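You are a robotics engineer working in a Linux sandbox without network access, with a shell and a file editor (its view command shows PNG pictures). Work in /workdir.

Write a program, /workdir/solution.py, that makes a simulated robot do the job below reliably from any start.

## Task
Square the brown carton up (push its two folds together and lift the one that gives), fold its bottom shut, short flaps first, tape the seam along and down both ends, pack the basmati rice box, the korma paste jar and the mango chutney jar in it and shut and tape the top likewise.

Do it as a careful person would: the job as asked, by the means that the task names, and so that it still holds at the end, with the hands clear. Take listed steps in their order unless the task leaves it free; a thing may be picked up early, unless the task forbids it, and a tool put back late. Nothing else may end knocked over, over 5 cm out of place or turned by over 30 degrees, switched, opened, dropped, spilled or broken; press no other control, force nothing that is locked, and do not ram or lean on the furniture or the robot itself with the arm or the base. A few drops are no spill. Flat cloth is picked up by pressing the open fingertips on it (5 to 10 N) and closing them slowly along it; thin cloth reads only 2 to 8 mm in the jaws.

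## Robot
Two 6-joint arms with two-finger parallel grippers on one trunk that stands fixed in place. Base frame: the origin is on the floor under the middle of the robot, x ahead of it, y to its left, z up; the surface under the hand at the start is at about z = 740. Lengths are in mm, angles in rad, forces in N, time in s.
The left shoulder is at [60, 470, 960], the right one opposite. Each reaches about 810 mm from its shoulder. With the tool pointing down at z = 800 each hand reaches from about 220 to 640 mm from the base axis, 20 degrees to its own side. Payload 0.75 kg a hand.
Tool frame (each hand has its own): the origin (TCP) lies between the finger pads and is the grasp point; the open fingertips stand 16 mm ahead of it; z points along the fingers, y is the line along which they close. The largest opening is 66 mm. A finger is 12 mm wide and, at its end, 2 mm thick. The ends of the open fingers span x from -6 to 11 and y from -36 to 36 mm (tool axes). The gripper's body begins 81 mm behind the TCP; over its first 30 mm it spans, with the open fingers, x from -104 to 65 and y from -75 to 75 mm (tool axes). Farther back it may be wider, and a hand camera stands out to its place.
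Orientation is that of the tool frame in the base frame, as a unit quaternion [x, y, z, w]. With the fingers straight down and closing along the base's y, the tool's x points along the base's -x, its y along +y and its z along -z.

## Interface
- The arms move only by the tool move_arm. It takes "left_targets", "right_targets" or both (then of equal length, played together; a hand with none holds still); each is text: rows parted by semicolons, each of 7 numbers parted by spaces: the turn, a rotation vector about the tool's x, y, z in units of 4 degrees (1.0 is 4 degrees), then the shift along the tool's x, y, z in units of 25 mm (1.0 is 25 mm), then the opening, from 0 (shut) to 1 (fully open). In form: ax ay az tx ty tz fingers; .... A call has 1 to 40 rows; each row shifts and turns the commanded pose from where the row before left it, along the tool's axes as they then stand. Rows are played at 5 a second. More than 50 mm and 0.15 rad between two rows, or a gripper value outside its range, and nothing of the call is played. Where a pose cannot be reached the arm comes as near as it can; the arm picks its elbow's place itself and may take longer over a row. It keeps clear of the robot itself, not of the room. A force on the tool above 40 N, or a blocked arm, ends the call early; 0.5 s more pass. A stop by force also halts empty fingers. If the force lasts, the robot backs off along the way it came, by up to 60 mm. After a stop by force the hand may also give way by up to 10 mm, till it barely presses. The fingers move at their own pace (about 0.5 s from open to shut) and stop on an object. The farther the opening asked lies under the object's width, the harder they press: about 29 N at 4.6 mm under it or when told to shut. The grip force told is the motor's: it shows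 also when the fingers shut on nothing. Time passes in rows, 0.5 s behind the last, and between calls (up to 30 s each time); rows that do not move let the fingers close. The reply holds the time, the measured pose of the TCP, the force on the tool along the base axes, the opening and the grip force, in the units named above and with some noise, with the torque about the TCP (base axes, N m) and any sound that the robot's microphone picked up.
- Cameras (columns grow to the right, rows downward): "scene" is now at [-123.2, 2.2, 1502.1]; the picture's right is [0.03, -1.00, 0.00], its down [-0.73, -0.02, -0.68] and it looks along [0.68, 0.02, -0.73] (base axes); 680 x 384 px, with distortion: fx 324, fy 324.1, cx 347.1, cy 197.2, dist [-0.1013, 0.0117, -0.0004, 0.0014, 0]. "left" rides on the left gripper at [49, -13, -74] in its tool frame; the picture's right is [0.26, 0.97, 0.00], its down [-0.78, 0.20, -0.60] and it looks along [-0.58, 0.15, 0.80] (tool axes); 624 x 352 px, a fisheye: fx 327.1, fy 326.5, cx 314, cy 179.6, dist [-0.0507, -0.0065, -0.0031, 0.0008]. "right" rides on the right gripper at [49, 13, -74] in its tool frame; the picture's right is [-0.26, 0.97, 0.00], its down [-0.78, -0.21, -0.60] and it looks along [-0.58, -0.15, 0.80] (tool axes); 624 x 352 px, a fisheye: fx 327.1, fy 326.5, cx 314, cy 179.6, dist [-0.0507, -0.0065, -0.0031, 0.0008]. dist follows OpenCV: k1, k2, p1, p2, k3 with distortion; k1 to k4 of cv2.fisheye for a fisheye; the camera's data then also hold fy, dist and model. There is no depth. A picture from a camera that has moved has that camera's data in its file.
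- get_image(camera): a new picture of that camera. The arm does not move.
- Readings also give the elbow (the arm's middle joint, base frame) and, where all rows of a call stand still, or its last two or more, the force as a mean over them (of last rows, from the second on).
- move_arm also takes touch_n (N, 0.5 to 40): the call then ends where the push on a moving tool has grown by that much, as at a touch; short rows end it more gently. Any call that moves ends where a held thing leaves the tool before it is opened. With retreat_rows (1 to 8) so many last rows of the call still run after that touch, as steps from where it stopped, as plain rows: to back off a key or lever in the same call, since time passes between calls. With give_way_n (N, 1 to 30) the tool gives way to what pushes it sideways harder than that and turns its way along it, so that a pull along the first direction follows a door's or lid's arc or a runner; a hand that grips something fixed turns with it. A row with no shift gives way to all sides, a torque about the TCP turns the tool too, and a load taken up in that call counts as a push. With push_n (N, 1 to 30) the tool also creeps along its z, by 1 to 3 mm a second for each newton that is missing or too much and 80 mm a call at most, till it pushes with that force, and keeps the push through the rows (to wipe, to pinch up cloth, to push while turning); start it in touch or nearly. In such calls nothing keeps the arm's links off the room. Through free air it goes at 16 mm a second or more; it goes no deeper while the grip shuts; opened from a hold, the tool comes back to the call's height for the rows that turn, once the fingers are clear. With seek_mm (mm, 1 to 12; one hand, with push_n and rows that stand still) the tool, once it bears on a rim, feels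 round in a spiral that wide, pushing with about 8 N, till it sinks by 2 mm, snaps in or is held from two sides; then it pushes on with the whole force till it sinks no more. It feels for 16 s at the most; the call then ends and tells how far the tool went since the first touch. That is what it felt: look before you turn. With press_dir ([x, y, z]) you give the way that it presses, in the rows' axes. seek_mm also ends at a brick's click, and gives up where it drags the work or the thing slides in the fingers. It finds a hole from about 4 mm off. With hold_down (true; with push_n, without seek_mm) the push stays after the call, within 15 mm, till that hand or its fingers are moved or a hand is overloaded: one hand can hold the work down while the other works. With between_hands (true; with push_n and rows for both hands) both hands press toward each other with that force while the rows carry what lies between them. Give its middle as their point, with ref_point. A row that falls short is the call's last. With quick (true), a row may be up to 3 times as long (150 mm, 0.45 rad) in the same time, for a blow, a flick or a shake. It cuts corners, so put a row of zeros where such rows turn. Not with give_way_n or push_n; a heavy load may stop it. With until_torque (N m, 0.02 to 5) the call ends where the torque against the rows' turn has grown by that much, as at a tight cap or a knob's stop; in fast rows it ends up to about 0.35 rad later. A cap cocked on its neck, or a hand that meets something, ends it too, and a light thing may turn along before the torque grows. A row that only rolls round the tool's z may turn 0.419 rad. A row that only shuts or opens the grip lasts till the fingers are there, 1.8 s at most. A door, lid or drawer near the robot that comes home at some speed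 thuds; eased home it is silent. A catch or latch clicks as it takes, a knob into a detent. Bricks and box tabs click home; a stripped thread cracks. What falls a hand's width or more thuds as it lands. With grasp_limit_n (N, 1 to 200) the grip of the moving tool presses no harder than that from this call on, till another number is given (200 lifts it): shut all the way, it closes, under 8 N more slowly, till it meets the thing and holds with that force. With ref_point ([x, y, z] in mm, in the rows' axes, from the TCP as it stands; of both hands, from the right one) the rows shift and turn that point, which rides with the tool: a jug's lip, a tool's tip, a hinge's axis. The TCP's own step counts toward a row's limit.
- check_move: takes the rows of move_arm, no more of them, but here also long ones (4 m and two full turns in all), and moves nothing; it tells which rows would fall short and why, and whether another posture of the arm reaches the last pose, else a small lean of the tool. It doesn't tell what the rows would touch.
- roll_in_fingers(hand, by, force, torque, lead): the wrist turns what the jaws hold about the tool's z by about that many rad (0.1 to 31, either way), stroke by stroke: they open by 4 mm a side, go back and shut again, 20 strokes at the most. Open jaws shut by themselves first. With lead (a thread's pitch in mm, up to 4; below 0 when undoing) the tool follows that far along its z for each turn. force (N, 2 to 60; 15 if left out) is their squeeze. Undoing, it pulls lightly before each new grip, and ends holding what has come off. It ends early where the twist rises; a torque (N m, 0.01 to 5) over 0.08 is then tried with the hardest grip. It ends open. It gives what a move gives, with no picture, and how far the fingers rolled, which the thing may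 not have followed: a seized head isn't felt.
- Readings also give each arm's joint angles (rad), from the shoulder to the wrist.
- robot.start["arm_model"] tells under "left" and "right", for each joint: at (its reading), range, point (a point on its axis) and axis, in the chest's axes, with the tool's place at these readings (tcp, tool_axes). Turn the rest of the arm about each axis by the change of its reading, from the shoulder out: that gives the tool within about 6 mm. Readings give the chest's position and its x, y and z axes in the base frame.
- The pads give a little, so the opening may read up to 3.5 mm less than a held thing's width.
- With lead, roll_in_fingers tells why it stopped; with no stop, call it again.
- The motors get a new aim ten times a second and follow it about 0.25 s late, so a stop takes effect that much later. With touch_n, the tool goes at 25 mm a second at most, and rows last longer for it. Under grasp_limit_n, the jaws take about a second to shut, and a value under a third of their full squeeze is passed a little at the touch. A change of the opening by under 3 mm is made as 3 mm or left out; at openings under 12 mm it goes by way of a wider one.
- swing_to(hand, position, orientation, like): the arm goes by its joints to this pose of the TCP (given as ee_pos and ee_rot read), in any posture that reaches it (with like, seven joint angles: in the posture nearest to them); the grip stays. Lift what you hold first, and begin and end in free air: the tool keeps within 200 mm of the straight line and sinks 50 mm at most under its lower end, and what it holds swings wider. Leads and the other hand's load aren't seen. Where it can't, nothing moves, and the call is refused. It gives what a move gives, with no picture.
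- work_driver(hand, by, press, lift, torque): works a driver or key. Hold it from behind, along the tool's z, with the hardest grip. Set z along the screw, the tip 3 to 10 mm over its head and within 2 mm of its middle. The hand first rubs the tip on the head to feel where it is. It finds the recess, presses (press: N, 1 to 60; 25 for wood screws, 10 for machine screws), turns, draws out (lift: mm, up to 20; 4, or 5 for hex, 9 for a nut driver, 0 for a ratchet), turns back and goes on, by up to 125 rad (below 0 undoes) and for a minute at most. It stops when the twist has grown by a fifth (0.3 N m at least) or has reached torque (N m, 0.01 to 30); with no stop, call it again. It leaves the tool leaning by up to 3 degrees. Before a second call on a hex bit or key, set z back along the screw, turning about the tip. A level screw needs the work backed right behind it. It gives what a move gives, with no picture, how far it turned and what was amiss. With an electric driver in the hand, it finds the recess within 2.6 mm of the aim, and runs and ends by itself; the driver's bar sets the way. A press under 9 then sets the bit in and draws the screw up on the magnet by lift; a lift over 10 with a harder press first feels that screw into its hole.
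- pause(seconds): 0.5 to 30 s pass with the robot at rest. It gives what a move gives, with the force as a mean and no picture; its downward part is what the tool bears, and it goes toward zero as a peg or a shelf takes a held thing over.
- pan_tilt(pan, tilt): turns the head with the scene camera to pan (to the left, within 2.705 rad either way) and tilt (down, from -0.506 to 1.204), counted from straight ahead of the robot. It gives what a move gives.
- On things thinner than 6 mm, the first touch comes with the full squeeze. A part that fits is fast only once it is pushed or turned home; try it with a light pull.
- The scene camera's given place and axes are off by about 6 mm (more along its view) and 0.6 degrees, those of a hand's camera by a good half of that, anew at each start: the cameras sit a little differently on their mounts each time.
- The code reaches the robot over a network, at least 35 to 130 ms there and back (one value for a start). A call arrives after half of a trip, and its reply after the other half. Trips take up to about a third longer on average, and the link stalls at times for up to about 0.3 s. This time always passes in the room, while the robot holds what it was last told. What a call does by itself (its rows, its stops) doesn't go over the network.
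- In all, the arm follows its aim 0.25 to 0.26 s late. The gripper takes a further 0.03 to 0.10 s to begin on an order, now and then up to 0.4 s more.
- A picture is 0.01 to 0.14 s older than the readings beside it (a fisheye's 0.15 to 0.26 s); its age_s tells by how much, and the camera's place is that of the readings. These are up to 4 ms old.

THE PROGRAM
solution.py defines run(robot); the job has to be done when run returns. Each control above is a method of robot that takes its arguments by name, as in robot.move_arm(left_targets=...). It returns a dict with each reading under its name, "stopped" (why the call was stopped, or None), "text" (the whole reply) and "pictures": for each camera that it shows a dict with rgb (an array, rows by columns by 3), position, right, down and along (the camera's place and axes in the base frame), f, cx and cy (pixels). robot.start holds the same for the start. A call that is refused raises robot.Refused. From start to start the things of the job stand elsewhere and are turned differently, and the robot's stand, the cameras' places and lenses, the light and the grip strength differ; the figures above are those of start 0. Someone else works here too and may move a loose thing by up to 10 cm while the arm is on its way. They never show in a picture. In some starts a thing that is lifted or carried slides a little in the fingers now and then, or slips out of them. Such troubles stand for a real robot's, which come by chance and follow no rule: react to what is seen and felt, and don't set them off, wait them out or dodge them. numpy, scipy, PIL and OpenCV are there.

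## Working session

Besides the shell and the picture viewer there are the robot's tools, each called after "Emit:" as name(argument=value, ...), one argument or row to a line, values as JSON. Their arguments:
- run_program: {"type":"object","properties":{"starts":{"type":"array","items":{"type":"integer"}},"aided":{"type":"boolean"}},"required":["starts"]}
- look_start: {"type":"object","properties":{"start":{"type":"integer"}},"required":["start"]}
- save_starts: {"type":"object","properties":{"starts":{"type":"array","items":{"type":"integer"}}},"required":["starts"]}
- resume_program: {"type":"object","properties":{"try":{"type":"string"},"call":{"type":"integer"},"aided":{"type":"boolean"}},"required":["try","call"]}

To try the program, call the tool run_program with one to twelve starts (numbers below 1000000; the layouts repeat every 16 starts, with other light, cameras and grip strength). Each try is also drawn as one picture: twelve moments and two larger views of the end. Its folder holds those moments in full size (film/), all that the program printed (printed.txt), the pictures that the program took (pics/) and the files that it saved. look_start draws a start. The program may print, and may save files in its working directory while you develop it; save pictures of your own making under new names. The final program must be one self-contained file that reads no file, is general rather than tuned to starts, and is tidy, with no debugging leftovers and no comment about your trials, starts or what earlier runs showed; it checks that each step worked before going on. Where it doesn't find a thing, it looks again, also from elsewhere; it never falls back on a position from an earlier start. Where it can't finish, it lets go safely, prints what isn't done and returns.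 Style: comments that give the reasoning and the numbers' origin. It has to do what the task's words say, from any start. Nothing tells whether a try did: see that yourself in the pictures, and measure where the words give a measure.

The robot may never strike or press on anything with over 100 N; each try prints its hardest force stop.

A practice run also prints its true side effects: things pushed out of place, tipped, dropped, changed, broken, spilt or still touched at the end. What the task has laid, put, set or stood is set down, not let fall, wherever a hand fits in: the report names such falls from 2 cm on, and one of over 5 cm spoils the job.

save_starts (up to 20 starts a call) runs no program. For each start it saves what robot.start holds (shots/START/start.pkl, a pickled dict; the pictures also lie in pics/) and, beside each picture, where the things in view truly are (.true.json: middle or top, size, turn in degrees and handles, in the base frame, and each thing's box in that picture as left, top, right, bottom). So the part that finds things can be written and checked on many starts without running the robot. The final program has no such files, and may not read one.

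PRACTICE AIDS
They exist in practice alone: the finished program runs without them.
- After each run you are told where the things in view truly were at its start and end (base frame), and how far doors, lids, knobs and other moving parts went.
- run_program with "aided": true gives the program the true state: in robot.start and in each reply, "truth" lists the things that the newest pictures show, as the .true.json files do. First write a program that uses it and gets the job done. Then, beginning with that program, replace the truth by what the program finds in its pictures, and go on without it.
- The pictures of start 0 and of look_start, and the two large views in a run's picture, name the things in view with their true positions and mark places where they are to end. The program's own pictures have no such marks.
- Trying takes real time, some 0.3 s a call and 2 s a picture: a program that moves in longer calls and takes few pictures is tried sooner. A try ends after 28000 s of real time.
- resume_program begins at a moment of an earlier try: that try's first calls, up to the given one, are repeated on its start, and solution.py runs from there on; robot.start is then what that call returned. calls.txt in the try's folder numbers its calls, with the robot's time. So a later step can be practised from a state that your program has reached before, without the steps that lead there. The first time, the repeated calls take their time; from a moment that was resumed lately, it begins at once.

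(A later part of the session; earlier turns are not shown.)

```bash
cd /workdir && sed -n 1,365p src/e_job.py
```

```text
# ------------------------------------------------------------------------------------------------
# The job
# ------------------------------------------------------------------------------------------------

# Where the carton is worked on. Only near this place and turn do both hands reach all its flaps
# and the tape gun both its end walls. The table's edge may be as far out as x = 300.
WORK = Frame((358, -50), 58)
LYING_AT = Frame((415, -85), 0)
STANDING_AT = Frame((352, -50), 0)
# What the carton and the left fingers sweep: while it lies, and while it is turned over.
SWEPT = ([LYING_AT.at(u, w, 0) for u in (-300, 135) for w in (-127, 127)] + [LYING_AT.at(240, 0, 0)]
         + [WORK.at(u, w, 0) for u in (-120, 120) for w in (-90, 170)])

MOST_TRIES = 8


def both(make):
    return {hand: make(hand, SIDE[hand]) for hand in HANDS}


def on_flap(hand, frame, outward, half, hinge, angle, radius, lean, camera, gap=6, aside=0):
    """Fingertips gap mm outside a flap that stands at an angle, radius mm from its hinge."""
    tip = (frame.c + outward * (half - radius * sin(angle) + gap * cos(angle))
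           + Z * (hinge + radius * cos(angle) + gap * sin(angle)) + aside)
    return fingers_at(hand, tip, outward, lean, camera)


def on_short_flap(hand, frame, stance, angle, radius, lean, push=0, camera=-135, **more):
    """Only turned by 45 degrees does the gripper fit between the long flaps."""
    outward = SIDE[hand] * frame.u
    pose = on_flap(hand, frame, outward, HALF_LONG, HINGE[stance] - SHORT_DROP, angle, radius, lean, camera, **more)
    return pose.shifted(overreach(hand, pose.p, -push * outward))


def on_long_flap(hand, frame, stance, angle, radius=60, gap=6, up=0):
    s = SIDE[hand]
    tip = frame.at(s * 18, s * (HALF_SHORT - radius * sin(angle) + gap * cos(angle)),
                   HINGE[stance] + radius * cos(angle) + gap * sin(angle) + up)
    return fingers_at(hand, tip, s * unit(WORK.u + 0.8 * WORK.w), 30, 180)


def pinching(frame, point, pitch, swung=0):
    """Jaws that close on a flap whose hinge runs along u, the fingers pitched down from w."""
    fingers = frame.w * cos(pitch) - Z * sin(pitch)
    return Pose(point, tool_axes(fingers, np.cross(frame.u, fingers)) @ turn(Y, swung))


class Job:
    """Chooses each step from what the eyes see, so a step that has failed comes up again by itself."""

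    def __init__(self, robot):
        self.arms = Arms(robot)
        self.eyes = Eyes(self.arms)
        self.carton = self.expected = Carton(LYING, Frame((420, -150), 0), 2, (0,) * 8)
        self.goods, self.parked, self.packed, self.taped = {}, {}, [], []
        self.handled, self.astray = None, {}       # the good that the left hand is at; where it lost others
        self.lying_at = LYING_AT
        self.good_rest = self.gun_rest = None      # where the thing in a hand goes back to
        self.gun_home, self.gun_moved = None, False
        self.roller = ROLLER
        self.tries = Counter()

    def expect(self, **changes):
        self.expected = self.expected._replace(**changes)

    def look(self, lost=False):
        self.carton = self.expected = self.eyes.carton(self.expected, self.carton, lost)
        return self.carton.frame

    def look_past_hands(self, **changes):
        self.carton = self.expected = self.eyes.carton_by_hands(self.carton._replace(**changes))
        return self.carton.frame

    def calibrate(self):
        self.eyes.calibrate(self.carton)

    def confirm(self):
        """Just before the hands touch: nobody has moved the carton since their ways were planned."""
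        if not self.eyes.carton_by_hands(self.carton, 110).frame.near(self.carton.frame, 14, 6):
            raise Setback("the carton has been moved")

    def to_do(self):
        jobs = [("tape the bottom", BOTTOM_UP in self.taped), *((f"pack the {name}", name in self.packed) for name in GOODS),
                ("tape the top", UPRIGHT in self.taped), ("put the tape gun back", not self.gun_moved)]
        return [job for job, done in jobs if not done]

    def next_step(self):
        carton = self.carton
        bottom, top = carton.flaps[:4], carton.flaps[4:]
        if not self.arms.offsets["left"].any() and self.tries["calibrate"] < 2:
            return self.calibrate
        if self.gun_moved and (self.tries["tidy_gun"] < 4 or UPRIGHT in self.taped):
            return self.tidy_gun
        if self.astray:
            return self.right_good
        if carton.stance == LYING:
            if carton.shear > 17:
                return self.stand_up
            self.goods = self.eyes.goods(GOODS, self.goods)
            if any(map(self.in_the_way, GOODS)):
                return self.make_room
            # The right hand needs 395 mm between the front wall's middle and the tape gun.
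            self.lying_at = Frame((LYING_AT.c[0], max(LYING_AT.c[1], self.eyes.gun().c[1] + 395)), 0)
            return self.open_up if carton.frame.near(self.lying_at, 22, 7) else self.fetch
        if BOTTOM_UP not in self.taped:
            jammed = max(bottom[2:]) < 25 and self.tries["fold_long_bottom"] >= self.tries["fold_short_bottom"]
            if min(bottom[:2]) < 55 or jammed:
                return self.fold_short_bottom
            return self.fold_long_bottom if min(bottom[2:]) < 25 else self.taping_step()
        if carton.stance != UPRIGHT:
            return self.tip_over if carton.stance == BOTTOM_UP else self.set_upright
        if not self.packed and max(top) > -14 and self.tries["splay"] < 2:
            return self.splay
        self.goods = self.eyes.goods([name for name in GOODS if name not in self.packed], self.goods)
        if self.goods:
            return self.make_room if any(map(self.in_the_way, self.goods)) else self.pack
        return self.fold_top if min(top[2:]) < 22 else self.taping_step()

    def work(self):
        self.arms.call("pan_tilt", pan=-0.04, tilt=0.88)
        for hand in HANDS:
            self.arms.put_at(hand, HOME[hand])
        self.go_on(lost=True)

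    def go_on(self, lost):
        while self.to_do():
            name = "look"
            try:
                self.look(lost)
                step = self.next_step()
                name, lost = step.__name__, False
                self.count(name)
                step()
            except Setback as setback:
                print(f"{name}: {setback}")
                self.count("setback")
                self.stand_back()
                lost = True

    def count(self, name):
        self.tries[name] += 1
        if self.tries[name] > MOST_TRIES * (2 if name == "setback" else 1):
            raise GiveUp(f"too many tries at {name.replace('_', ' ')}")

    def put_back(self):
        arms = self.arms
        if self.gun_rest and arms.holds("right"):
            # Drawn straight up, the gun pulls any tape that it has laid across its blade.
            arms.glide({"right": arms.raised("right", TABLE + 400)}, step=12)
            self.put_gun_back()
        if self.good_rest and arms.holds("left"):
            self.put(*self.good_rest, TABLE + 280)

    def stand_back(self):
        """Puts back what the hands carry, at a second try if need be, lets go of the carton and takes the arms home."""
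        arms = self.arms
        for _ in range(2):
            with suppress(Setback):
                self.put_back()
        if self.handled:
            self.astray[self.handled] = level(arms.measured("left").p)
        self.handled = self.good_rest = self.gun_rest = None
        for hand in HANDS:
            with suppress(Setback):
                if arms.holds(hand):
                    arms.let_go({hand: min(1, (arms.width(hand) + 18) / OPENING)})
            with suppress(Setback):
                arms.glide({hand: arms.raised(hand, TABLE + 300)}, step=14)
        for hand in HANDS:
            with suppress(Setback):
                arms.put_at(hand, HOME[hand])

    # --- goods ---------------------------------------------------------------------------------

    @staticmethod
    def grip_on(name, good):
        p = vec(good.p[0], good.p[1], TABLE + 57)
        if name == RICE:
            pose = either_way("left", Pose(p, tool_axes(-Z, heading(good.yaw + 90))), 0)
        else:
            pose = Pose(p, tool_axes(-Z, np.cross(Z, p - SHOULDER["left"])))
        return pose

    def pick(self, name):
        """Takes a good from above; gives how the hand leans on it and how high above its foot the hand holds it."""
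        arms, good = self.arms, self.goods[name]
        self.handled, plain = name, self.grip_on(name, good)
        # Leaned about its fingertips, the hand keeps both of them as far from the top's edges as before.
        grip = within_reach("left", plain, pivot=TIP * Z)
        arms.swing({"left": within_reach("left", grip.shifted(190 * Z)).gripping(1)})
        for _ in range(3):
            hover = grip.shifted(Z * (48 + abs(grip.axes[2, 1]) * OPENING / 2))
            arms.glide({"left": hover}, step=20, rest=1)
            arms.settle({"left": hover.p})
            # Hand and camera share whatever error the calibration has left, so it drops out.
            guess, good = good, self.eyes.good_under_hand(name, good)
            plain = plain.turned(Z, good.yaw - guess.yaw if name == RICE else 0).shifted(level(good.p - guess.p))
            grip = within_reach("left", plain.shifted(np.clip(good.p[2], -8, 8) * Z), pivot=TIP * Z)
            if norm(level(good.p - guess.p)) < 20:
                break
        miss = grip.p - arms.measured("left").p
        arms.glide({"left": Pose(arms.aim["left"].p + level(miss), grip.axes)}, step=8)
        for share in (0.7, 0.3):
            arms.shift({"left": share * miss[2] * Z}, step=8, rest=1)
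            # In free air the hand hangs below its aim.
            if arms.measured("left").p[2] > arms.aim["left"].p[2] + 6:
                raise Setback(f"a finger stands on the {name}")
        arms.settle({"left": grip.p}, weights=(1, 1, 1))
        arms.grip({"left": 0})
        if not 36 < arms.width("left") < 58:
            raise Setback(f"the {name} is not in the jaws")
        held = arms.measured("left").p
        self.good_rest = Pose(level(held) + TABLE * Z, grip.axes), held[2] - TABLE
        return plain.axes.T @ grip.axes, held[2] - TABLE

    def put(self, foot, height, over, aside=np.zeros(3)):
        """Carries the good at the height over, lowers it so far aside of its place, slides it there and sets it down."""
        arms = self.arms
        arms.glide({"left": arms.raised("left", over)}, step=15)
        arms.swing({"left": within_reach("left", foot.shifted(aside + Z * (over - foot.p[2])))}, step=25, spin=6)
        if self.in_carton(foot.p):
            self.confirm()

        def above(step):
            return within_reach("left", foot.shifted(step + height * Z), limit=FULL_STRETCH - 8)

        hover = above(aside + 75 * Z)
        arms.glide({"left": hover}, step=12, rest=1)
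        arms.settle({"left": hover.p})
        low = arms.aim["left"].p - hover.p + 30 * Z
        arms.glide({"left": [above(low + aside), above(low)]}, step=8, rest=1)
        arms.set_down({"left": foot.p[2] + height})
        if arms.measured("left").p[2] > foot.p[2] + height + 22:
            raise Setback(f"the {self.handled} bears on something before it is down")
        self.good_rest = None
        arms.let_go({"left": (arms.width("left") + 11) / OPENING})
        arms.glide({"left": arms.raised("left", over)}, step=12)
        self.handled = None

    def in_carton(self, point):
        return self.carton.stance == UPRIGHT and (abs(self.carton.frame.local(point)[:2]) < (HALF_LONG, HALF_SHORT)).all()

    def right_good(self):
        """A good that has slipped or was missed may lie on its side. It stays astray till it is no longer seen lying."""
        name = next(iter(self.astray))
        place = self.eyes.strayed_to(name, self.astray.pop(name))
        if self.in_carton(place):
            return self.packed.append(name)
        self.handled, self.goods[name] = name, self.goods[name]._replace(p=place)
        room = self.eyes.room(name, self.goods)
        good = self.eyes.lying(name, place)
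        if good:
            ways = [heading(good.yaw + spin) for spin in ((90, -90) if name == RICE else (180,))]
            ends = good.p + 85 * np.array(ways)
            beyond_reach = np.maximum(0, np.linalg.norm(ends - level(SHOULDER["left"]), axis=1) - 560)
            way = ways[np.argmax(np.minimum(room(ends), 70) - beyond_reach / 2)]
            self.tip_up(name, good.p + LYING_HALF * way, way)
            self.astray[name] = good.p
        self.arms.put_at("left", HOME["left"])
        self.handled = None

    def tip_up(self, name, edge, way):
        """Two fingertips, astride a jar, press 10 mm from the top's edge and draw it over the lower one.

        A jar follows them slowly round its arc. The light box slides away instead, unless the stroke is brisk.
        """
        arms, across = self.arms, np.cross(Z, way)
        top, lean, step, *stages = ((45, 10, 49, (8, -4), (54, -16), (80, -13)) if name == RICE else
                                    (49, 20, 5, (8, -4), (20, -10), (30, -20), (40, -27), (58, -16)))
        # On a stroke toward the trunk, the wrist stays back so that the gripper clears the base plate.
        lean += min(0, way[0]) * np.interp(edge[0], (270, 390), (40, 0))
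        plain = either_way("left", Pose(edge + (TABLE + top + TIP) * Z, tool_axes(-Z, across), 28 / OPENING), 0)

        def at(ahead, up):
            return within_reach("left", plain.turned(across, lean, TIP * Z).shifted(ahead * way + up * Z), pivot=TIP * Z)

        hover = at(-10, 26)
        arms.swing({"left": at(-10, 110)})
        arms.glide({"left": hover}, step=15, rest=1)
        arms.settle({"left": hover.p})
        lead = arms.aim["left"].p - hover.p
        arms.glide({"left": at(-10, -4).shifted(lead)}, step=5, rest=1)
        arms.glide({"left": [at(*stage).shifted(lead) for stage in stages]}, step=step, rest=1)
        arms.glide({"left": arms.raised("left", TABLE + 200)}, step=12)

    def off_the_work(self, points):
        """How far each point lies outside what the work sweeps, the flat carton's present place included."""
        corners = SWEPT + [self.carton.frame.at(u, w, 0) for u, w in ((135, -127), (235, 0), (135, 127))
                           if self.carton.stance == LYING]
        hull = cv2.convexHull(np.float32(corners)[:, :2].copy())
        return np.array([-cv2.pointPolygonTest(hull, (p[0], p[1]), True) for p in points])

    def too_far(self, name):
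        """Only with the hand leaned can the arm reach it, and so it couldn't be put into the carton."""
        return stretch("left", self.grip_on(name, self.goods[name])) > STRETCH

    def in_the_way(self, name):
        good = self.goods[name]
        if name in self.parked and norm(good.p - self.parked[name].p) < 25:
            return False
        return self.too_far(name) or (self.carton.stance == LYING and
                                      self.off_the_work(discs(name, good.p, good.yaw)).min() < JAR_RADIUS + 22)

    def parking(self, name, room):
        """The roomiest spot near the work, and outside it, where the hand can take the thing from straight above."""
        x, y = np.mgrid[260:620:8, 100:520:8]
        spots = np.stack([x.ravel(), y.ravel(), 0 * x.ravel()], 1).astype(float)
        reach = np.linalg.norm(spots - level(SHOULDER["left"]), axis=1)
        spots = spots[(reach > 235) & (reach < 550)]
        best = None
        for yaw in (90, 135, 0) if name == RICE else (0,):
            outside = np.min([self.off_the_work(disc) for disc in discs(name, spots, yaw)], 0) - JAR_RADIUS
            free = np.min([room(disc) for disc in discs(name, spots, yaw)], 0) - JAR_RADIUS
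            cost = outside + 10 * np.maximum(0, 30 - free) + 40 * np.maximum(0, 36 - outside) + 1e5 * (free < 10)
            if name in self.parked:
                # It did not get or stay there, so another spot is better.
                cost += 300 * (np.linalg.norm(spots - self.parked[name].p, axis=1) < 40)
            if best is None or cost.min() < best[0]:
                best = cost.min(), Good(spots[cost.argmin()], yaw)
        if best[0] >= 1e4:
            raise Setback(f"there is no room to put the {name} aside")
        return best[1]

    def make_room(self):
        name = min(filter(self.in_the_way, self.goods), key=lambda n: norm(self.goods[n].p - SHOULDER["left"]))
        spot = self.parking(name, self.eyes.room(name, self.goods))
        lean, height = self.pick(name)
        # A leaned grip must keep its lean; turn it so that the wrist stays bent, off its singular straight.
        plain = self.grip_on(name, spot)
        options = [Pose(plain.p, turn(Z, spin) @ plain.axes @ lean)
                   for spin in ((0, 180) if name == RICE else (0, 60, -60, 120, -120))]

        def awkward(pose):
            q = joints_for("left", pose)
            if q is None or (pose.p - 104 * pose.axes[:, 0])[0] < 200:
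                return 1e3
            return abs(q[5]) / 10 + max(0, abs(q[5]) - 160) * 10 + max(0, 25 - q[4]) * 2

        self.parked[name] = spot
        self.put(Pose(spot.p + TABLE * Z, min(options, key=awkward).axes), height, TABLE + 175)
        self.goods[name] = spot
        self.arms.put_at("left", HOME["left"])

    # Each good's place (u, w), and where it is lowered, well clear of the others. The third of the
    # carton at the right end stays empty, for the right flap is creased through it.
    PLACES = {RICE: ((50, 0), (50, 0)), KORMA: ((12, -35), (-20, -20)), MANGO: ((12, 35), (-40, 24))}

    def pack(self):
        name, frame = next(iter(self.goods)), self.carton.frame
        if not self.in_carton(self.goods[name].p):
            _, height = self.pick(name)
            (u, w), entry = self.PLACES[name]
            # The gripper's long side points to the carton's middle.
            grip = Pose(frame.at(u, w, TABLE + 2 * CARD + height), tool_axes(-Z, frame.u * np.sign(w or 1)))
            foot = (either_way("left", grip, 0) if name == RICE else grip).shifted(-height * Z)
            self.put(foot, height, TABLE + 275, frame.at(*entry, 0) - level(foot.p))
            self.arms.put_at("left", HOME["left"])
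        self.packed.append(name)

    # --- squaring up ---------------------------------------------------------------------------

    @staticmethod
    def at_folds(frame, shear=0, push=0, gap=0, up=0, jaws=13):
        """Fingertips at the lying carton's folds, pushing them together with so many N.
```

```bash
cd /workdir && sed -n 360,712p src/e_job.py
```

```text
    # --- squaring up ---------------------------------------------------------------------------

    @staticmethod
    def at_folds(frame, shear=0, push=0, gap=0, up=0, jaws=13):
        """Fingertips at the lying carton's folds, pushing them together with so many N.

        Each hand stands on the table with one corner of its fingertips, and is leaned so that the
        opposite corner is as high as the crease: 3.5 mm at the left fold, 8.7 mm at the right one.
        The right jaws are turned by 45 degrees, for a tip's edge would wedge itself into the crease.
        The left hand leans farther as the left wall rises toward it.
        """
        corner = (jaws / 2 + 8) * cos(45) * (frame.u * cos(25) + Z * sin(25))
        fold = {"left": frame.at(112 + gap, 0, TABLE + 1 + up),
                "right": frame.at(-110 - 152 * cos(shear) - gap, 0, TABLE + 152 * sin(shear) + up)
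                + 2 * corner[2] * Z - corner}
        line = unit(fold["left"] - fold["right"])
        hold = {"left": (frame.u, np.interp(shear, (55, 85), (37, 47)), 90), "right": (-frame.u, 25, -45, jaws / OPENING)}
        share = {"left": -0.65, "right": 1}
        return lambda hand: fingers_at(
            hand, fold[hand] + overreach(hand, fold[hand], share[hand] * push * line), *hold[hand])

    def land_at_folds(self, frame, hands, **hold):
        """Feels for the table beside the folds; gives what to add to each hand's poses to be level with it."""
        arms = self.arms
        hover, beside = (self.at_folds(frame, gap=15, up=up, **hold) for up in (30, 0))
        arms.come({h: hover(h) for h in hands}, TABLE + 160)
        arms.settle({h: hover(h).p for h in hands})
        self.confirm()
        arms.set_down({h: beside(h).p[2] + 2 for h in hands})
        return {h: Z * (arms.measured(h).p[2] - beside(h).p[2]) for h in hands}

    def through(self, offsets, *ways, **options):
        self.arms.glide({h: [way(h).shifted(offset) for way in ways] for h, offset in offsets.items()}, **options)

    def drag(self, frame, place, spots):
        """Slides the flat carton by fingertips pressed on it, at so many mm along it for each hand."""
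        arms = self.arms

        def on_top(frame, up):
            tips = {h: frame.at(u, 0, TABLE + 11 + up) for h, u in spots.items()}
            return {h: fingers_at(h, tip, unit(level(SHOULDER[h] - tip)), 8, -90 * SIDE[h], grip=0.5)
                    for h, tip in tips.items()}

        hover = on_top(frame, 25)
        arms.come(hover, TABLE + 160)
        arms.settle({h: pose.p for h, pose in hover.items()})
        self.confirm()
        self.expect(frame=place)
        arms.set_down({h: pose.p[2] for h, pose in on_top(frame, 0).items()})
        sunk = {h: Z * (arms.aim[h].p[2] - pose.p[2]) for h, pose in on_top(frame, 0).items()}
        # The arms trail their aim by some 12 mm under this drag, and the fingertips slip by a third of a turn.
        beyond = Frame(place.c + (place.c - frame.c) * 12 / max(12, norm(place.c - frame.c)),
                       place.psi + (place.psi - frame.psi) / 2)
        stages = [Frame(frame.c + (beyond.c - frame.c) * t, frame.psi + (beyond.psi - frame.psi) * t)
                  for t in np.linspace(0, 1, 5)] + [Frame(place.c, beyond.psi)]
        arms.glide({h: [on_top(stage, 0)[h].shifted(sunk[h]) for stage in stages] for h in spots},
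                   step=5, spin=2, rest=1, push_n=3)
        arms.leave(list(spots), TABLE + 160)

    def fetch(self):
        """Brings the flat carton to where both hands work well; with one hand while the left cannot reach it."""
        frame = self.carton.frame
        if norm(level(frame.at(70, 0, 0) - SHOULDER["left"])) < 640:
            self.drag(frame, self.lying_at, {"left": 75, "right": -135})
        else:
            self.drag(frame, Frame(self.lying_at.at(12, -10, 0), frame.psi), {"right": -75})

    def span(self):
        left, right = (pose.p + TIP * pose.axes[:, 2] for pose in map(self.arms.measured, HANDS))
        return norm(left - right)

    def close_in(self, frame, hold):
        """The left tip stays on the table, and the right one slides the carton up to it.

        A fingertip pushed along the table can dig in, so its aim never leads by more than 10 N, and rises if it sticks.
        """
        arms = self.arms
        offsets = self.land_at_folds(frame, HANDS, **hold)
        offsets["right"] += 4 * Z
        for _ in range(8):
            before = self.span()
            aim = arms.aim["right"]
            ahead = 22 + frame.u @ (arms.measured("right").p - aim.p)
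            height = self.at_folds(frame, **hold)("right").p[2] + offsets["right"][2]
            arms.shift({"right": ahead * frame.u + (height - aim.p[2]) * Z}, step=7, rest=1)
            if before - self.span() < 4:
                if self.span() < 380 + hold["jaws"] / 2:
                    break
                offsets["right"] += 2 * Z
        for hand in HANDS:
            offsets[hand] += frame.u * (frame.u @ (arms.measured(hand).p - self.at_folds(frame, **hold)(hand).p))
        return offsets

    def open_up(self):
        """Flat, the walls are a toggle only 3 mm off its dead point, which gives only to a push right at the creases.

        Each further try opens the right jaws differently, which moves their corner up or down the crease.
        """
        jaws, push = ((13, 19), (17.5, 23), (8.5, 23), (13, 26))[(self.tries["open_up"] - 1) % 4]
        frame, hold = self.carton.frame, dict(jaws=jaws)
        offsets = self.close_in(frame, hold)

        def stage(shear, push=0, **more):
            return self.at_folds(frame, shear, push, **hold, **more)

        self.through(offsets, stage(0, 14), step=7, rest=1)
        flat = self.span()
        self.through(offsets, stage(8, push), stage(12, push), step=6, rest=3)
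        self.through(offsets, stage(20, 0.85 * push), stage(36, 14), step=6, rest=2)
        self.look_past_hands(frame=Frame(frame.at(offsets["left"] @ frame.u, 0, 0), frame.psi), shear=22)
        # Opened by 30 degrees, the folds are 12 mm nearer to each other.
        if self.carton.shear > 14 and 8 < flat - self.span() < 45:
            self.through(offsets, stage(48, 9), stage(62, 7), stage(76, 6), stage(90, 5), step=8, spin=3, rest=2)
            self.through(offsets, stage(75, 3), stage(58, 1), stage(42), step=12, spin=4)
            self.through(offsets, stage(40, gap=45, up=15), step=12, rest=1)
        else:
            self.through(offsets, stage(15, 8), stage(0, 5), stage(0, gap=10, up=15), step=7)
        self.carton = self.carton._replace(shear=2)
        self.expect(shear=28)
        self.arms.leave(HANDS, TABLE + 200)

    def stand_up(self):
        """Takes the carton by the raised bottom flap and stands it on its top flaps.

        Jaws that shut at a slant would press it flat again, so they tilt it about its far edge as they shut.
        """
        arms, frame, shear = self.arms, self.carton.frame, self.carton.shear
        length, height = 2 * HALF_WALL + FLAP + 50, 6 + 150 * sin(shear)

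        def flap(tilt, up=0):
            return frame.at(-150 * cos(shear), HALF_WALL + FLAP - length * cos(tilt) + 0.5 * height * sin(tilt),
                            TABLE + length * sin(tilt) + height * cos(tilt) + up)

        before = pinching(frame, flap(0, 32) - 32 * frame.w, 50).gripping(1)
        arms.swing({"right": before.shifted(110 * Z)})
        arms.glide({"right": before}, step=20)
        self.confirm()
        self.expect(stance=BOTTOM_UP, frame=STANDING_AT, shear=shear + 6)
        arms.glide({"right": pinching(frame, flap(0, 7), 44)}, step=10, spin=3, rest=1)
        for tilt, pitch, opening in ((3, 42, 0.5), (10, 35, 0.3), (17, 28, 0.15), (22, 24, 0)):
            for _ in range(4):
                # The robot takes a flap that lies across the jaws for held, and for lost when it turns with them.
                with suppress(Slip):
                    arms.glide({"right": pinching(frame, flap(tilt, 14), pitch).gripping(opening)},
                               step=8, spin=3, rest=0 if opening else 3)
                    break
        if arms.width("right") < 1.5:
            raise Setback("the bottom flap is not in the jaws")
        stand = STANDING_AT.at(-75 * cos(shear), 75 * sin(shear), HINGE[BOTTOM_UP] + 62)
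        arms.glide({"right": [pinching(frame, flap(22, 75), 45), pinching(frame, flap(22, 105) + 15 * frame.w, 65),
                              pinching(STANDING_AT, stand + 50 * Z, 90)]}, step=15, spin=4, rest=1)
        arms.set_down({"right": stand[2] + 12}, doubt=13)
        arms.let_go({"right": 0.45})
        arms.leave(["right"], TABLE + 300)

    def pinch_short_flaps(self):
        """Takes both upper short flaps; gives the hands' poses for any place and shear of the carton."""
        arms, carton = self.arms, self.carton
        hinge = HINGE[BOTTOM_UP] - SHORT_DROP
        # The inner fingers go down the middle of the wedge between a short flap and its long neighbour.
        slope = np.tan(np.radians(min(carton.shear, 45)))
        aside = np.clip(46 / slope - HALF_SHORT, 0, 38)
        opening = np.clip((HALF_SHORT + aside) * slope, 32, 52 if carton.shear < 60 else OPENING) / OPENING

        def plain(frame, shear, s, angle=0):
            jaws = heading(frame.psi + shear)
            return Pose(frame.at(s * HALF_LONG, 0, hinge + 70 * cos(angle))
                        + s * (aside * np.cross(jaws, Z) - 70 * sin(angle) * jaws), tool_axes(-Z, jaws))

        # The way round that leaves the wrists free for the quarter turn of squaring up.
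        spin = both(lambda h, s: plain(STANDING_AT, 42, s).axes.T @ either_way(h, plain(STANDING_AT, 42, s), 60).axes)

        def poses(frame, shear, up=0, flaps=(0, 0)):
            def pose(h, s):
                p, axes, _ = plain(frame, shear, s, flaps[HANDS.index(h)])
                return within_reach(h, Pose(p + up * Z, axes @ spin[h]), axes[:, 1])
            return both(pose)

        hover = poses(carton.frame, carton.shear, 45, carton.flaps)
        arms.come({h: pose.gripping(opening) for h, pose in hover.items()}, hinge + 115)
        self.confirm()
        arms.glide(poses(carton.frame, carton.shear, 0, carton.flaps), step=10, rest=1)
        if max(carton.flaps[:2]) > 5:
            arms.glide(poses(carton.frame, carton.shear), step=8, rest=1)
        arms.grip({h: 0 for h in HANDS})
        if min(map(arms.width, HANDS)) < 1.5:
            raise Setback("a short flap is not in the jaws")
        self.carton = carton._replace(flaps=(0,) * 8)
        return poses

    def steer(self, poses):
        """Brings the pinched carton square to its place. The pads give in twist, so the eyes have the last word."""
        aim, across = WORK, WORK.psi + 90
        for _ in range(4):
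            self.arms.glide(poses(aim, across - aim.psi), step=8, spin=3, rest=1)
            frame = self.look_past_hands(frame=WORK, shear=90)
            if frame.near(WORK, 7, 2) and abs(self.carton.shear - 90.5) < 2.5:
                break
            aim = Frame(aim.c + WORK.c - frame.c, aim.psi + WORK.psi - frame.psi)
            across += WORK.psi + 90.5 - frame.psi - self.carton.shear

    def square(self):
        """Card springs back, so the corners are bent as far past square as they go."""
        poses = self.pinch_short_flaps()
        self.expect(frame=WORK, shear=85)
        halfway = Frame((STANDING_AT.c + WORK.c) / 2, WORK.psi / 2)
        ways = [poses(STANDING_AT, 90), poses(STANDING_AT, 146), poses(halfway, 146 - halfway.psi)]
        self.arms.glide({h: [way[h] for way in ways[:2]] for h in HANDS}, step=12, spin=4, rest=2)
        self.arms.glide(ways[2], step=12, spin=4)
        self.steer(poses)

    # --- flaps ---------------------------------------------------------------------------------

    # A fingertip's way round a short flap: the flap's angle, the radius, the hand's lean, the push in N.
    FOLD_IN = ((20, 64, 20, 3), (40, 62, 20, 4), (55, 60, 20, 3.5))
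    FOLD_DOWN = ((75, 59, 20, 1), (95, 58, 20))
    CREASE = ((120, 55, 14), (145, 50, 6), (165, 46, 0, -1), (190, 46, 0, -2))
    BACK_OUT = ((150, 46, 4), (115, 50, 12), (65, 52, 15))

    def let_crease_set(self):
        """Let go at once, a short flap would spring up to 83 degrees and jam the long ones; held, it sets 7 more."""
        self.arms.call("pause", seconds=30)

    def catch_up(self, frame):
        """A stiff crease holds the soft right arm back, and a fingertip that bears down on a steep flap jams."""
        arms = self.arms
        newton = overreach("right", arms.aim["right"].p, frame.u)
        goal = arms.aim["right"].p - self.FOLD_IN[-1][-1] * newton
        for _ in range(5):
            # This far behind its goal, the fingertip has the flap at 45 degrees.
            if frame.u @ (goal - arms.measured("right").p) < 14:
                return
            arms.shift({"right": 1.5 * newton}, rest=1)
        raise Setback("the right flap does not fold")

    def fold_short_bottom(self):
        """Let go, the squared carton springs back by some 10 degrees, and then its short flaps jam on the long ones.

        So the left hand presses it on the table, while the outer one of the right fingers pushes
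        the right flap far enough in to keep it square.
        """
        begun = max(self.carton.flaps[:2]) > 50
        if begun:
            self.slide_home(25, 8)
        else:
            self.square()
        arms, frame, high = self.arms, self.carton.frame, HINGE[BOTTOM_UP] + 120
        aside = frame.local(arms.aim["right"].p)[1]

        def way(hand, *stages, **more):
            return [on_short_flap(hand, frame, BOTTOM_UP, *stage, **more) for stage in stages]

        def by_outer_finger(*stages):
            poses = []
            for jaws, *stage in stages:
                pose, = way("right", stage, gap=3, aside=np.interp(stage[0], (40, 95), (aside, 0)) * frame.w)
                inward = pose.axes[:, 1] * np.sign(pose.axes[:, 1] @ frame.u)
                poses.append(pose.shifted(jaws / 2 * inward).gripping(jaws / OPENING))
            return poses

        if begun:
            arms.come({h: way(h, (0, 64, 20), gap=48)[0] for h in HANDS}, high)
            arms.glide({h: way(h, *self.FOLD_IN) for h in HANDS}, step=7)
            self.catch_up(frame)
            arms.glide({h: way(h, *self.FOLD_DOWN) for h in HANDS}, step=7, spin=4)
        else:
            arms.shift({"left": Z * (arms.measured("left").p[2] - 6 - arms.aim["left"].p[2])
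                        + overreach("left", arms.aim["left"].p, -3 * frame.u),
                        "right": overreach("right", arms.aim["right"].p, 3 * frame.u)}, step=6, rest=1)
            self.expect(shear=85, flaps=(20, 36, 0, 0, 0, 0, 0, 0))
            # The jaws turn late, or the flap's edge would wedge itself against the inner finger.
            arms.glide({"right": by_outer_finger((14, 8, 56, 2, 3, -90), (32, 20, 58, 8, 4.5, -90),
                                                 (50, 40, 58, 15, 4.5, -95), (50, 55, 57, 20, 3.5, -105))},
                       step=7, spin=4, rest=1)
            self.catch_up(frame)
            # From under a steeper flap, the flap's spring would squeeze the light carton out once it is let go.
            arms.glide({"right": by_outer_finger((48, 72, 57, 20, 2, -118))}, step=7, spin=4, rest=1)
            arms.let_go({"left": 0.6, "right": 48 / OPENING})
            arms.glide({"left": arms.raised("left", high)}, step=14)
            arms.come({"left": way("left", (0, 64, 20), gap=48)[0]}, high)
            arms.glide({"left": way("left", *self.FOLD_IN)}, step=7, rest=1)
            arms.glide({"left": way("left", *self.FOLD_DOWN, (100, 57, 20)),
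                        "right": by_outer_finger((44, 82, 57, 20, 1, -125), (30, 95, 57, 20), (0, 100, 57, 20))},
                       step=7, spin=4, rest=2)
        self.expect(shear=90, flaps=(86, 86, 0, 0, 0, 0, 0, 0))
        arms.glide({h: way(h, *self.CREASE) for h in HANDS}, step=7, spin=4)
        self.let_crease_set()
        arms.glide({h: way(h, *self.BACK_OUT) for h in HANDS}, step=8, spin=4)
        arms.leave(HANDS, high)

    def fold_long_bottom(self):
        """Both at once, so that the light carton stays; a flap that is folded already is pressed down first to hold it."""
        self.slide_home(25, 8)
        arms, frame = self.arms, self.carton.frame
        begun = [hand for hand, angle in zip(("right", "left"), self.carton.flaps[2:4]) if angle >= 25]
        arms.come(both(lambda h, s: on_long_flap(h, frame, BOTTOM_UP, 0, gap=30)), HINGE[BOTTOM_UP] + 115)
        self.confirm()
        self.expect(flaps=(90, 90, 48, 48, 0, 0, 0, 0))
        for hands, last in ((begun, 112), ([hand for hand in HANDS if hand not in begun], 100)):
            if hands:
                arms.glide({h: [on_long_flap(h, frame, BOTTOM_UP, a) for a in (0, 20, 40, 60, 75, 90, last)] for h in hands},
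                           step=7, rest=5)
        arms.glide(both(lambda h, s: on_long_flap(h, frame, BOTTOM_UP, 50, up=30)), step=10)
        arms.leave(HANDS, HINGE[BOTTOM_UP] + 105)

    def splay(self):
        """Bends the top flaps outward, short ones first, so that the gripper can reach down between them."""
        self.slide_home()
        arms = self.arms
        for pair, half, drop, most, lean, camera, flaps in (
                ("u", HALF_LONG, SHORT_DROP, 78, 14, -135, (-35, -35, *self.carton.flaps[6:])),
                ("w", HALF_SHORT, 0, 90, 18, 135, (-35, -35, -40, -40))):
            frame = self.look() if pair == "w" else self.carton.frame

            def way(*stages):
                return both(lambda h, s: [on_flap(h, frame, s * getattr(frame, pair), half, HINGE[UPRIGHT] - drop,
                                                  -angle, 54, lean, camera, gap=-gap) for angle, gap in stages])

            arms.come({h: poses[0] for h, poses in way((0, 30)).items()}, HINGE[UPRIGHT] + 120)
            self.expect(flaps=(90, 90, 90, 90, *flaps))
            arms.glide(way(*[(angle, 5) for angle in np.linspace(15, most, 5)]), step=7, rest=3)
            arms.glide(way((most - 25, 12), (40, 12), (15, 12)), step=10)
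            arms.leave(HANDS, HINGE[UPRIGHT] + 120)

    def fold_top(self):
        arms, frame = self.arms, self.carton.frame
        high = HINGE[UPRIGHT] + 120

        def short(hand, *stages, **more):
            aside = 22 * frame.w if hand == "left" else 0
            return [on_short_flap(hand, frame, UPRIGHT, *stage, aside=aside, **more) for stage in stages]

        arms.come({h: short(h, (-60, 83, 20), gap=0)[0] for h in HANDS}, high)
        self.confirm()
        self.expect(flaps=(90, 90, 90, 90, 90, 90, 50, 50))
        arms.glide({h: short(h, (-25, 64, 20), (-5, 64, 20), *self.FOLD_IN) for h in HANDS}, step=7, spin=4)
        self.catch_up(frame)
        arms.glide({h: short(h, *self.FOLD_DOWN) for h in HANDS}, step=7, spin=4)
        arms.glide({"left": short("left", *[(112, 52, 12)] * 4), "right": short("right", *self.CREASE)},
                   step=7, spin=4)
        self.let_crease_set()
        arms.glide({"right": short("right", *self.BACK_OUT)}, step=8, spin=4)
        for hand in ("right", "left"):
            arms.leave([hand], high)
            arms.come({hand: on_long_flap(hand, frame, UPRIGHT, -62, 86, gap=0)}, high)
            arms.glide({hand: [on_long_flap(hand, frame, UPRIGHT, a) for a in (-22, -5, 20, 45, 70, 90, 102)]},
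                       step=7, rest=3)
        arms.glide(both(lambda h, s: on_long_flap(h, frame, UPRIGHT, 50, up=30)), step=10)
        arms.leave(HANDS, high)

    # --- tape ----------------------------------------------------------------------------------
```

```bash
cd /workdir && sed -n 712,1010p src/e_job.py
```

```text
    @staticmethod
    def slant_of(gun):
        """How far left of the arm's line the gun points. Under 5 degrees, the forearm can't roll as a leaned grip needs."""
        return wrap(gun.psi - bearing(gun.at(HANDLE_U, -50, 0) - SHOULDER["right"]))

    def take_gun(self, gun, leaned=True):
        arms = self.arms
        axes = turn(Z, 180) @ DOWN @ turn(Y, GUN_LEAN + SAG) if leaned else DOWN
        slant = self.slant_of(gun)
        home = self.gun_home = self.gun_home or Frame(gun.c, gun.psi + np.clip(slant, 14, 55) - slant)
        self.gun_moved = True

        def grip_on(gun):
            return Pose(gun.at(HANDLE_U, -50, TABLE + 17.5 - TIP * axes[2, 2]), turn(Z, gun.psi) @ axes, 0.9)

        arms.swing({"right": grip_on(gun).shifted(200 * Z)})
        arms.glide({"right": grip_on(gun).shifted(60 * Z - (0 if leaned else 35) * gun.w)}, step=20, rest=1)
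        back = grip_on(home).p - grip_on(gun).p, turn(Z, home.psi - gun.psi)
        gun = self.eyes.gun_under_hand(gun)
        grip = grip_on(gun)
        # One fingertip ends only 13 mm from the roll, so the hand comes down farther back.
        arms.glide({"right": grip.shifted(45 * Z - 16 * gun.w)}, step=8, rest=1)
        arms.settle({"right": grip.p - 16 * gun.w})
        low = arms.aim["right"].shifted(-45 * Z)
        arms.glide({"right": [low, low.shifted(16 * gun.w)]}, step=10, rest=1)
        arms.grip({"right": 0})
        if not 17 < arms.width("right") < 27:
            raise Setback("the tape gun's handle is not in the jaws")
        self.gun_rest = Pose(arms.measured("right").p + back[0], back[1] @ grip.axes)
        self.roller = ROLLER
        arms.shift({"right": 200 * Z}, step=12)

    def put_gun_back(self):
        arms, rest = self.arms, self.gun_rest
        arms.swing({"right": rest.shifted(200 * Z)}, step=25, spin=6)
        arms.glide({"right": rest.shifted(30 * Z)}, step=12, rest=1)
        arms.settle({"right": rest.p})
        arms.set_down({"right": rest.p[2]})
        arms.grip({"right": 0.8})
        self.gun_rest = None
        arms.shift({"right": 150 * Z}, step=15)
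        arms.put_at("right", HOME["right"])

    def tidy_gun(self):
        """The gun shifts in the jaws at work and may slip out of them: it is set right if it lies far off or awkwardly.

        Only from straight above does the hand reach a handle that points any way.
        """
        gun = self.eyes.gun()
        handy = 8 < self.slant_of(gun) < 65
        if handy and gun.near(self.gun_home, 32, 18):
            self.gun_moved = False
        else:
            self.take_gun(gun, leaned=handy)
            self.put_gun_back()

    def gun_pose(self, frame, u, w, z, tilt):
        """The hand's pose for a place of the roller, the gun's nose tilted from straight down toward the left end."""
        nose = -Z * cos(tilt) + frame.u * sin(tilt)
        axes = tool_axes(frame.w, np.cross(frame.w, nose)) @ turn(Y, GUN_LEAN)
        return self.gun_in_reach(frame, Pose(frame.at(u, w, z) - axes @ self.roller, axes))

    def gun_in_reach(self, frame, pose):
        return within_reach("right", pose, frame.u, FULL_STRETCH - 4, self.roller)

    def roller_at(self, frame):
        pose = self.arms.measured("right")
        return frame.local(pose.p + pose.axes @ self.roller)

    def roll(self, frame, u=0, w=0, z=0, tilt=0, yaw=0, push=0, step=5, rest=0):
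        """Shifts the roller and turns the gun about it; with push, pressing down with so many N all the way."""
        arms, aim = self.arms, self.arms.aim["right"]
        goal = aim.turned(aim.axes @ ROLLER_AXLE, tilt, self.roller).turned(Z, yaw, self.roller)
        goal = self.gun_in_reach(frame, goal.shifted(u * frame.u + w * frame.w + z * Z))
        pressing = dict(push_n=push, press_dir=(-aim.axes[2]).tolist()) if push else {}
        arms.glide({"right": goal}, step=step, spin=3, rest=rest, **pressing)
        if push:
            # The robot has crept by an untold way; the push takes an aim some 8 mm under the hand.
            arms.aim["right"] = arms.aim["right"].shifted(Z * (arms.measured("right").p[2] - 8 - goal.p[2]))

    def roller_on_end(self, frame, end, push):
        """Pressed on an end wall (1: left, -1: right), the gun swings in the jaws.

        Gives the roller's true w and z, and how much farther the hand must aim to press with push N. The
        hand's lag behind its aim, less 4 mm for friction, is a surer gauge of that than the force's reading.
        """
        hand, aim = self.arms.measured("right").p, self.arms.aim["right"].p
        lag = end * frame.u @ (hand - aim) - 4
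        u, w, z = self.roller_at(frame)
        lever = vec(u, w, z) - frame.local(hand)
        swung = np.clip(HALF_LONG + CARD + ROLLER_RADIUS - end * u, 0, max(0, 0.75 * lag))
        return w, z - end * swung * lever[0] / lever[2], frame.u @ overreach("right", hand, push * frame.u) - lag

    def press_on_end(self, frame, end, push):
        gap = end * self.roller_at(frame)[0] - HALF_LONG - CARD - ROLLER_RADIUS
        for more in (gap, 3, 3):
            missing = self.roller_on_end(frame, end, push)[2]
            if missing > 2:
                self.roll(frame, u=-end * (missing + more), step=4)

    def roll_on_end(self, frame, end, push, height):
        """Rolls on to that height; tells whether tape was heard coming off the roll."""
        w, z, missing = self.roller_on_end(frame, end, push)
        if end * (z - height) <= 3:
            return False
        self.roll(frame, u=-end * min(4, missing), w=-0.3 * w, z=height - z, step=4)
        return self.arms.heard("rip")

    def tape_up_right_end(self, frame, top):
        """The gun lays tape only while its nose is less than 70 degrees from square to the card.

        As it swings in the jaws, it also twists and would bear on its side plate, so it is turned the other way.
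        Tape that has stuck is heard ripping off the roll; till then, the roller begins again and presses harder.
        """
        arms = self.arms
        arms.swing({"right": self.gun_pose(frame, -175, -60, top + 20, 25)}, step=25, spin=6)
        for push in (7, 9, 11):
            arms.glide({"right": self.gun_pose(frame, -175, 0, top - 5, 25)}, step=12, rest=1)
            self.roller = self.eyes.roller(self.roller, 20)
            self.roll(frame, *(vec(-145, 2, top - TAPE_DOWN + 16) - self.roller_at(frame)), tilt=13, yaw=-TWIST, step=8, rest=1)
            self.press_on_end(frame, -1, push)
            if any([self.roll_on_end(frame, -1, push, top - depth) for depth in (28, 16)]):
                break
        else:
            raise Setback("the tape does not stick to the right end")
        # Eased off first, or the arm would spring so far over the edge that the tape leaves a gap.
        for u, z, yaw in ((-102, 4, 0), (-95, 22, TWIST)):
            aim, (_, w, height) = arms.aim["right"], self.roller_at(frame)
            self.roll(frame, u - frame.local(aim.p + aim.axes @ self.roller)[0], -0.5 * max(0, w), top + z - height,
                      tilt=-14, yaw=yaw)
        # Tape spans the seam only if laid within 12 mm of it, and pressing down shifts the roller by 5 mm.
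        self.roller = self.eyes.roller(self.roller, 4)
        miss = -4 - self.roller_at(frame)[1]
        if abs(miss) > 5:
            self.roll(frame, w=miss, rest=1)
        self.roll(frame, z=-8, push=4, step=3, rest=6)

    def tape_along_top(self, frame, top, *stops):
        for stop in stops:
            u, w, _ = self.roller_at(frame)
            self.roll(frame, u=stop - u, w=np.clip(0.7 * (2 - w), -12, 12), push=3.5, step=6)
            if self.roller_at(frame)[2] < top:
                raise Setback("the roller sinks between the flaps")

    def tape_down_left_end(self, frame, top):
        """The gun is tilted in the air, so far that its blade clears the wall. Drawn off upward, it cuts the tape."""
        arms = self.arms
        self.roll(frame, z=25, rest=1)
        self.roll(frame, u=12, tilt=-39)
        self.roll(frame, u=12, tilt=-39, rest=1)
        for u, step in ((144, 8), (138, 5)):
            self.roll(frame, *(vec(u, 4, top - 6) - self.roller_at(frame)), step=step, rest=1)
        # At 7 N the carton, now held off its middle, would turn away.
        self.press_on_end(frame, 1, 5)
        for depth in (40, TAPE_DOWN, TAPE_DOWN):
            self.roll_on_end(frame, 1, 5, top - depth)
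        self.roll(frame, u=15 + frame.u @ (arms.measured("right").p - arms.aim["right"].p), z=10, rest=1)
        arms.glide({"right": [arms.aim["right"].turned(frame.w, 12 * k).shifted(36 * k * Z - 2 * k * k * frame.w)
                              for k in range(1, 5)]}, spin=3, rest=1)
        arms.put_at("right", arms.measured("right"))
        arms.glide({"right": [self.gun_pose(frame, 170, 0, top + 70, -10), self.gun_pose(frame, 60, -150, top + 80, 0)]},
                   step=18)

    def hold_seam(self, top):
        """The open left fingers press one long flap down each, and draw them together.

        The flaps' edges stand 37 mm apart and the fingertips only 68, so the hand's own camera centers them.
        """
        arms = self.arms

        def over(frame):
            return fingers_at("left", frame.at(72, 0, top + 75), frame.u, 30, 0, grip=1)

        arms.come({"left": over(self.carton.frame)}, top + 100)
        self.confirm()
        arms.settle({"left": over(self.eyes.carton_under_hand("left", self.carton)).p})
        arms.shift({"left": -82 * Z}, step=8, rest=1)
        arms.grip({"left": 44 / OPENING})
        if arms.width("left") > 50:
            raise Setback("a flap stands between the left fingers")

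    def tape(self):
        """One strip, from the right end to the left one, while the left hand holds the flaps and the carton down."""
        self.slide_home()
        arms, gun, top = self.arms, self.eyes.gun(), HINGE[self.carton.stance] + 2
        self.hold_seam(top)
        self.expect(flaps=SHUT[self.carton.stance])
        frame = self.eyes.carton_by_hands(self.expected).frame
        self.take_gun(gun)
        self.tape_up_right_end(frame, top)
        self.tape_along_top(frame, top, -45, 15)
        # The tape now holds the flaps, and the left hand moves out of the roller's way.
        arms.shift({"left": 45 * Z}, step=12)
        beside = fingers_at("left", frame.at(45, 52, top + 35), frame.w, 45, 0, grip=1)
        arms.glide({"left": beside}, step=12, spin=5, rest=1)
        arms.settle({"left": beside.p})
        arms.shift({"left": -47 * Z}, step=8, rest=1)
        frame = self.eyes.carton_by_hands(self.expected).frame
        self.roller = self.eyes.roller(self.roller, 4)
        self.tape_along_top(frame, top, 60, 104)
        self.tape_down_left_end(frame, top)
        arms.leave(["left"], top + 100)
        self.put_gun_back()

    def note_tape(self):
        self.carton = self.expected = self.carton._replace(flaps=SHUT[self.carton.stance])
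        self.taped.append(self.carton.stance)
        self.tries["tape"] = self.tries["tidy_gun"] = 0

    def taping_step(self):
        """The strip is good if it covers the seam and runs 36 mm, a third of the wall, or more down both ends."""
        seam, *ends = self.eyes.tape_on(self.carton)
        return self.note_tape if seam > 0.95 and min(ends) >= 36 else self.tape

    # --- turning over --------------------------------------------------------------------------

    def take_by_the_ends(self, w, z):
        """Squeezes the end walls between two fingertips, 17 mm of overreach giving about 10 N.

        Gives a function that moves the fingertips through stages of frame, w, z and gap from the walls.
        """
        arms, frame = self.arms, self.carton.frame

        def poses(frame, w, z, gap=-17):
            return both(lambda h, s: fingers_at(h, frame.at(s * (HALF_LONG + CARD + gap), w, z),
                                                frame.u if s > 0 else -unit(frame.u + 0.5 * frame.w),
                                                35, -90 if s > 0 else 180))

        hover = poses(frame, w, z, 22)
        arms.come(hover, HINGE[self.carton.stance] + 100)
        arms.settle({h: pose.p for h, pose in hover.items()}, weights=(1, 1, 1), within=7)
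        self.confirm()
        offset = {h: arms.aim[h].p - hover[h].p for h in HANDS}

        def through(*stages, **options):
            ways = [poses(*stage) for stage in stages]
            arms.glide({h: [way[h].shifted(offset[h]) for way in ways] for h in HANDS}, **options)

        through((frame, w, z), step=5, rest=2)
        return through

    def slide_home(self, mm=14, degrees=4):
        """Slides the carton back to its place when the work has pushed it so far off."""
        for _ in range(3):
            frame = self.carton.frame
            if frame.near(WORK, mm, degrees):
                return
            z = HINGE[self.carton.stance] - 22
            through = self.take_by_the_ends(0, z)
            self.expect(frame=WORK)
            through((WORK, 4, z), step=6, spin=2, rest=1)
            through((WORK, 4, z, 25), step=7)
            self.arms.leave(HANDS, HINGE[self.carton.stance] + 100)
            self.look()

    def tip_over(self):
        frame, w, z = self.carton.frame, -60, TABLE + 113
        through = self.take_by_the_ends(w, z)
        self.expect(stance=ON_SIDE, frame=Frame(WORK.at(0, 35, 0), WORK.psi))
        through(*[(frame, w + dw, z + dz) for dw, dz in ((2, 15), (7, 30), (20, 50), (45, 72), (75, 85))], step=5, rest=2)
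        through((WORK, 10, TABLE + 105 - w), (WORK, 10, TABLE + 78 - w), step=7, spin=2, rest=1)
        through((WORK, 10, TABLE + 80 - w, 25), step=8)
        self.arms.leave(HANDS, TABLE + 230)

    def set_upright(self):
        arms, frame = self.arms, self.carton.frame

        def pose(frame, w, z, pitch):
            p, axes, _ = pinching(frame, frame.at(0, w, z), pitch, -22)
            return within_reach("right", Pose(p, axes @ turn(Z, 180)), axes[:, 1])

        before = pose(frame, -HALF_WALL - 105, 912, 40).gripping(1)
        arms.swing({"right": pose(frame, -HALF_WALL - 110, 1000, 45).gripping(1)})
        arms.glide({"right": before}, step=20, rest=1)
        arms.settle({"right": before.p}, weights=(1, 1, 1))
        self.confirm()
        self.expect(stance=UPRIGHT, frame=WORK)
        arms.shift({"right": 48 * frame.w - 12 * Z}, step=10, rest=1)
        arms.grip({"right": 0})
        if arms.width("right") < 1.5:
            raise Setback("the top flap is not in the jaws")
        arms.glide({"right": [pose(frame, -HALF_WALL - 50, 950, 58), pose(frame, -HALF_WALL - 15, 1005, 80),
                              pose(WORK, -36, 1015, 88)]}, step=10, spin=4, rest=2)
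        arms.glide({"right": [pose(WORK, w, z, pitch) for w, z, pitch in
                              ((-26, 980, 88), (23, 960, 86), (60, 930, 82), (77, 903, 77))]}, step=8, rest=1)
        arms.let_go({"right": 0.6})
        arms.leave(["right"], TABLE + 220)


def run(robot):
    job = Job(robot)
    try:
        job.work()
    except Exception as reason:     # whatever it is, the hands must not be left holding anything
        job.stand_back()
        print(f"Stopped: {reason}. Not done: {', '.join(job.to_do())}.")
```

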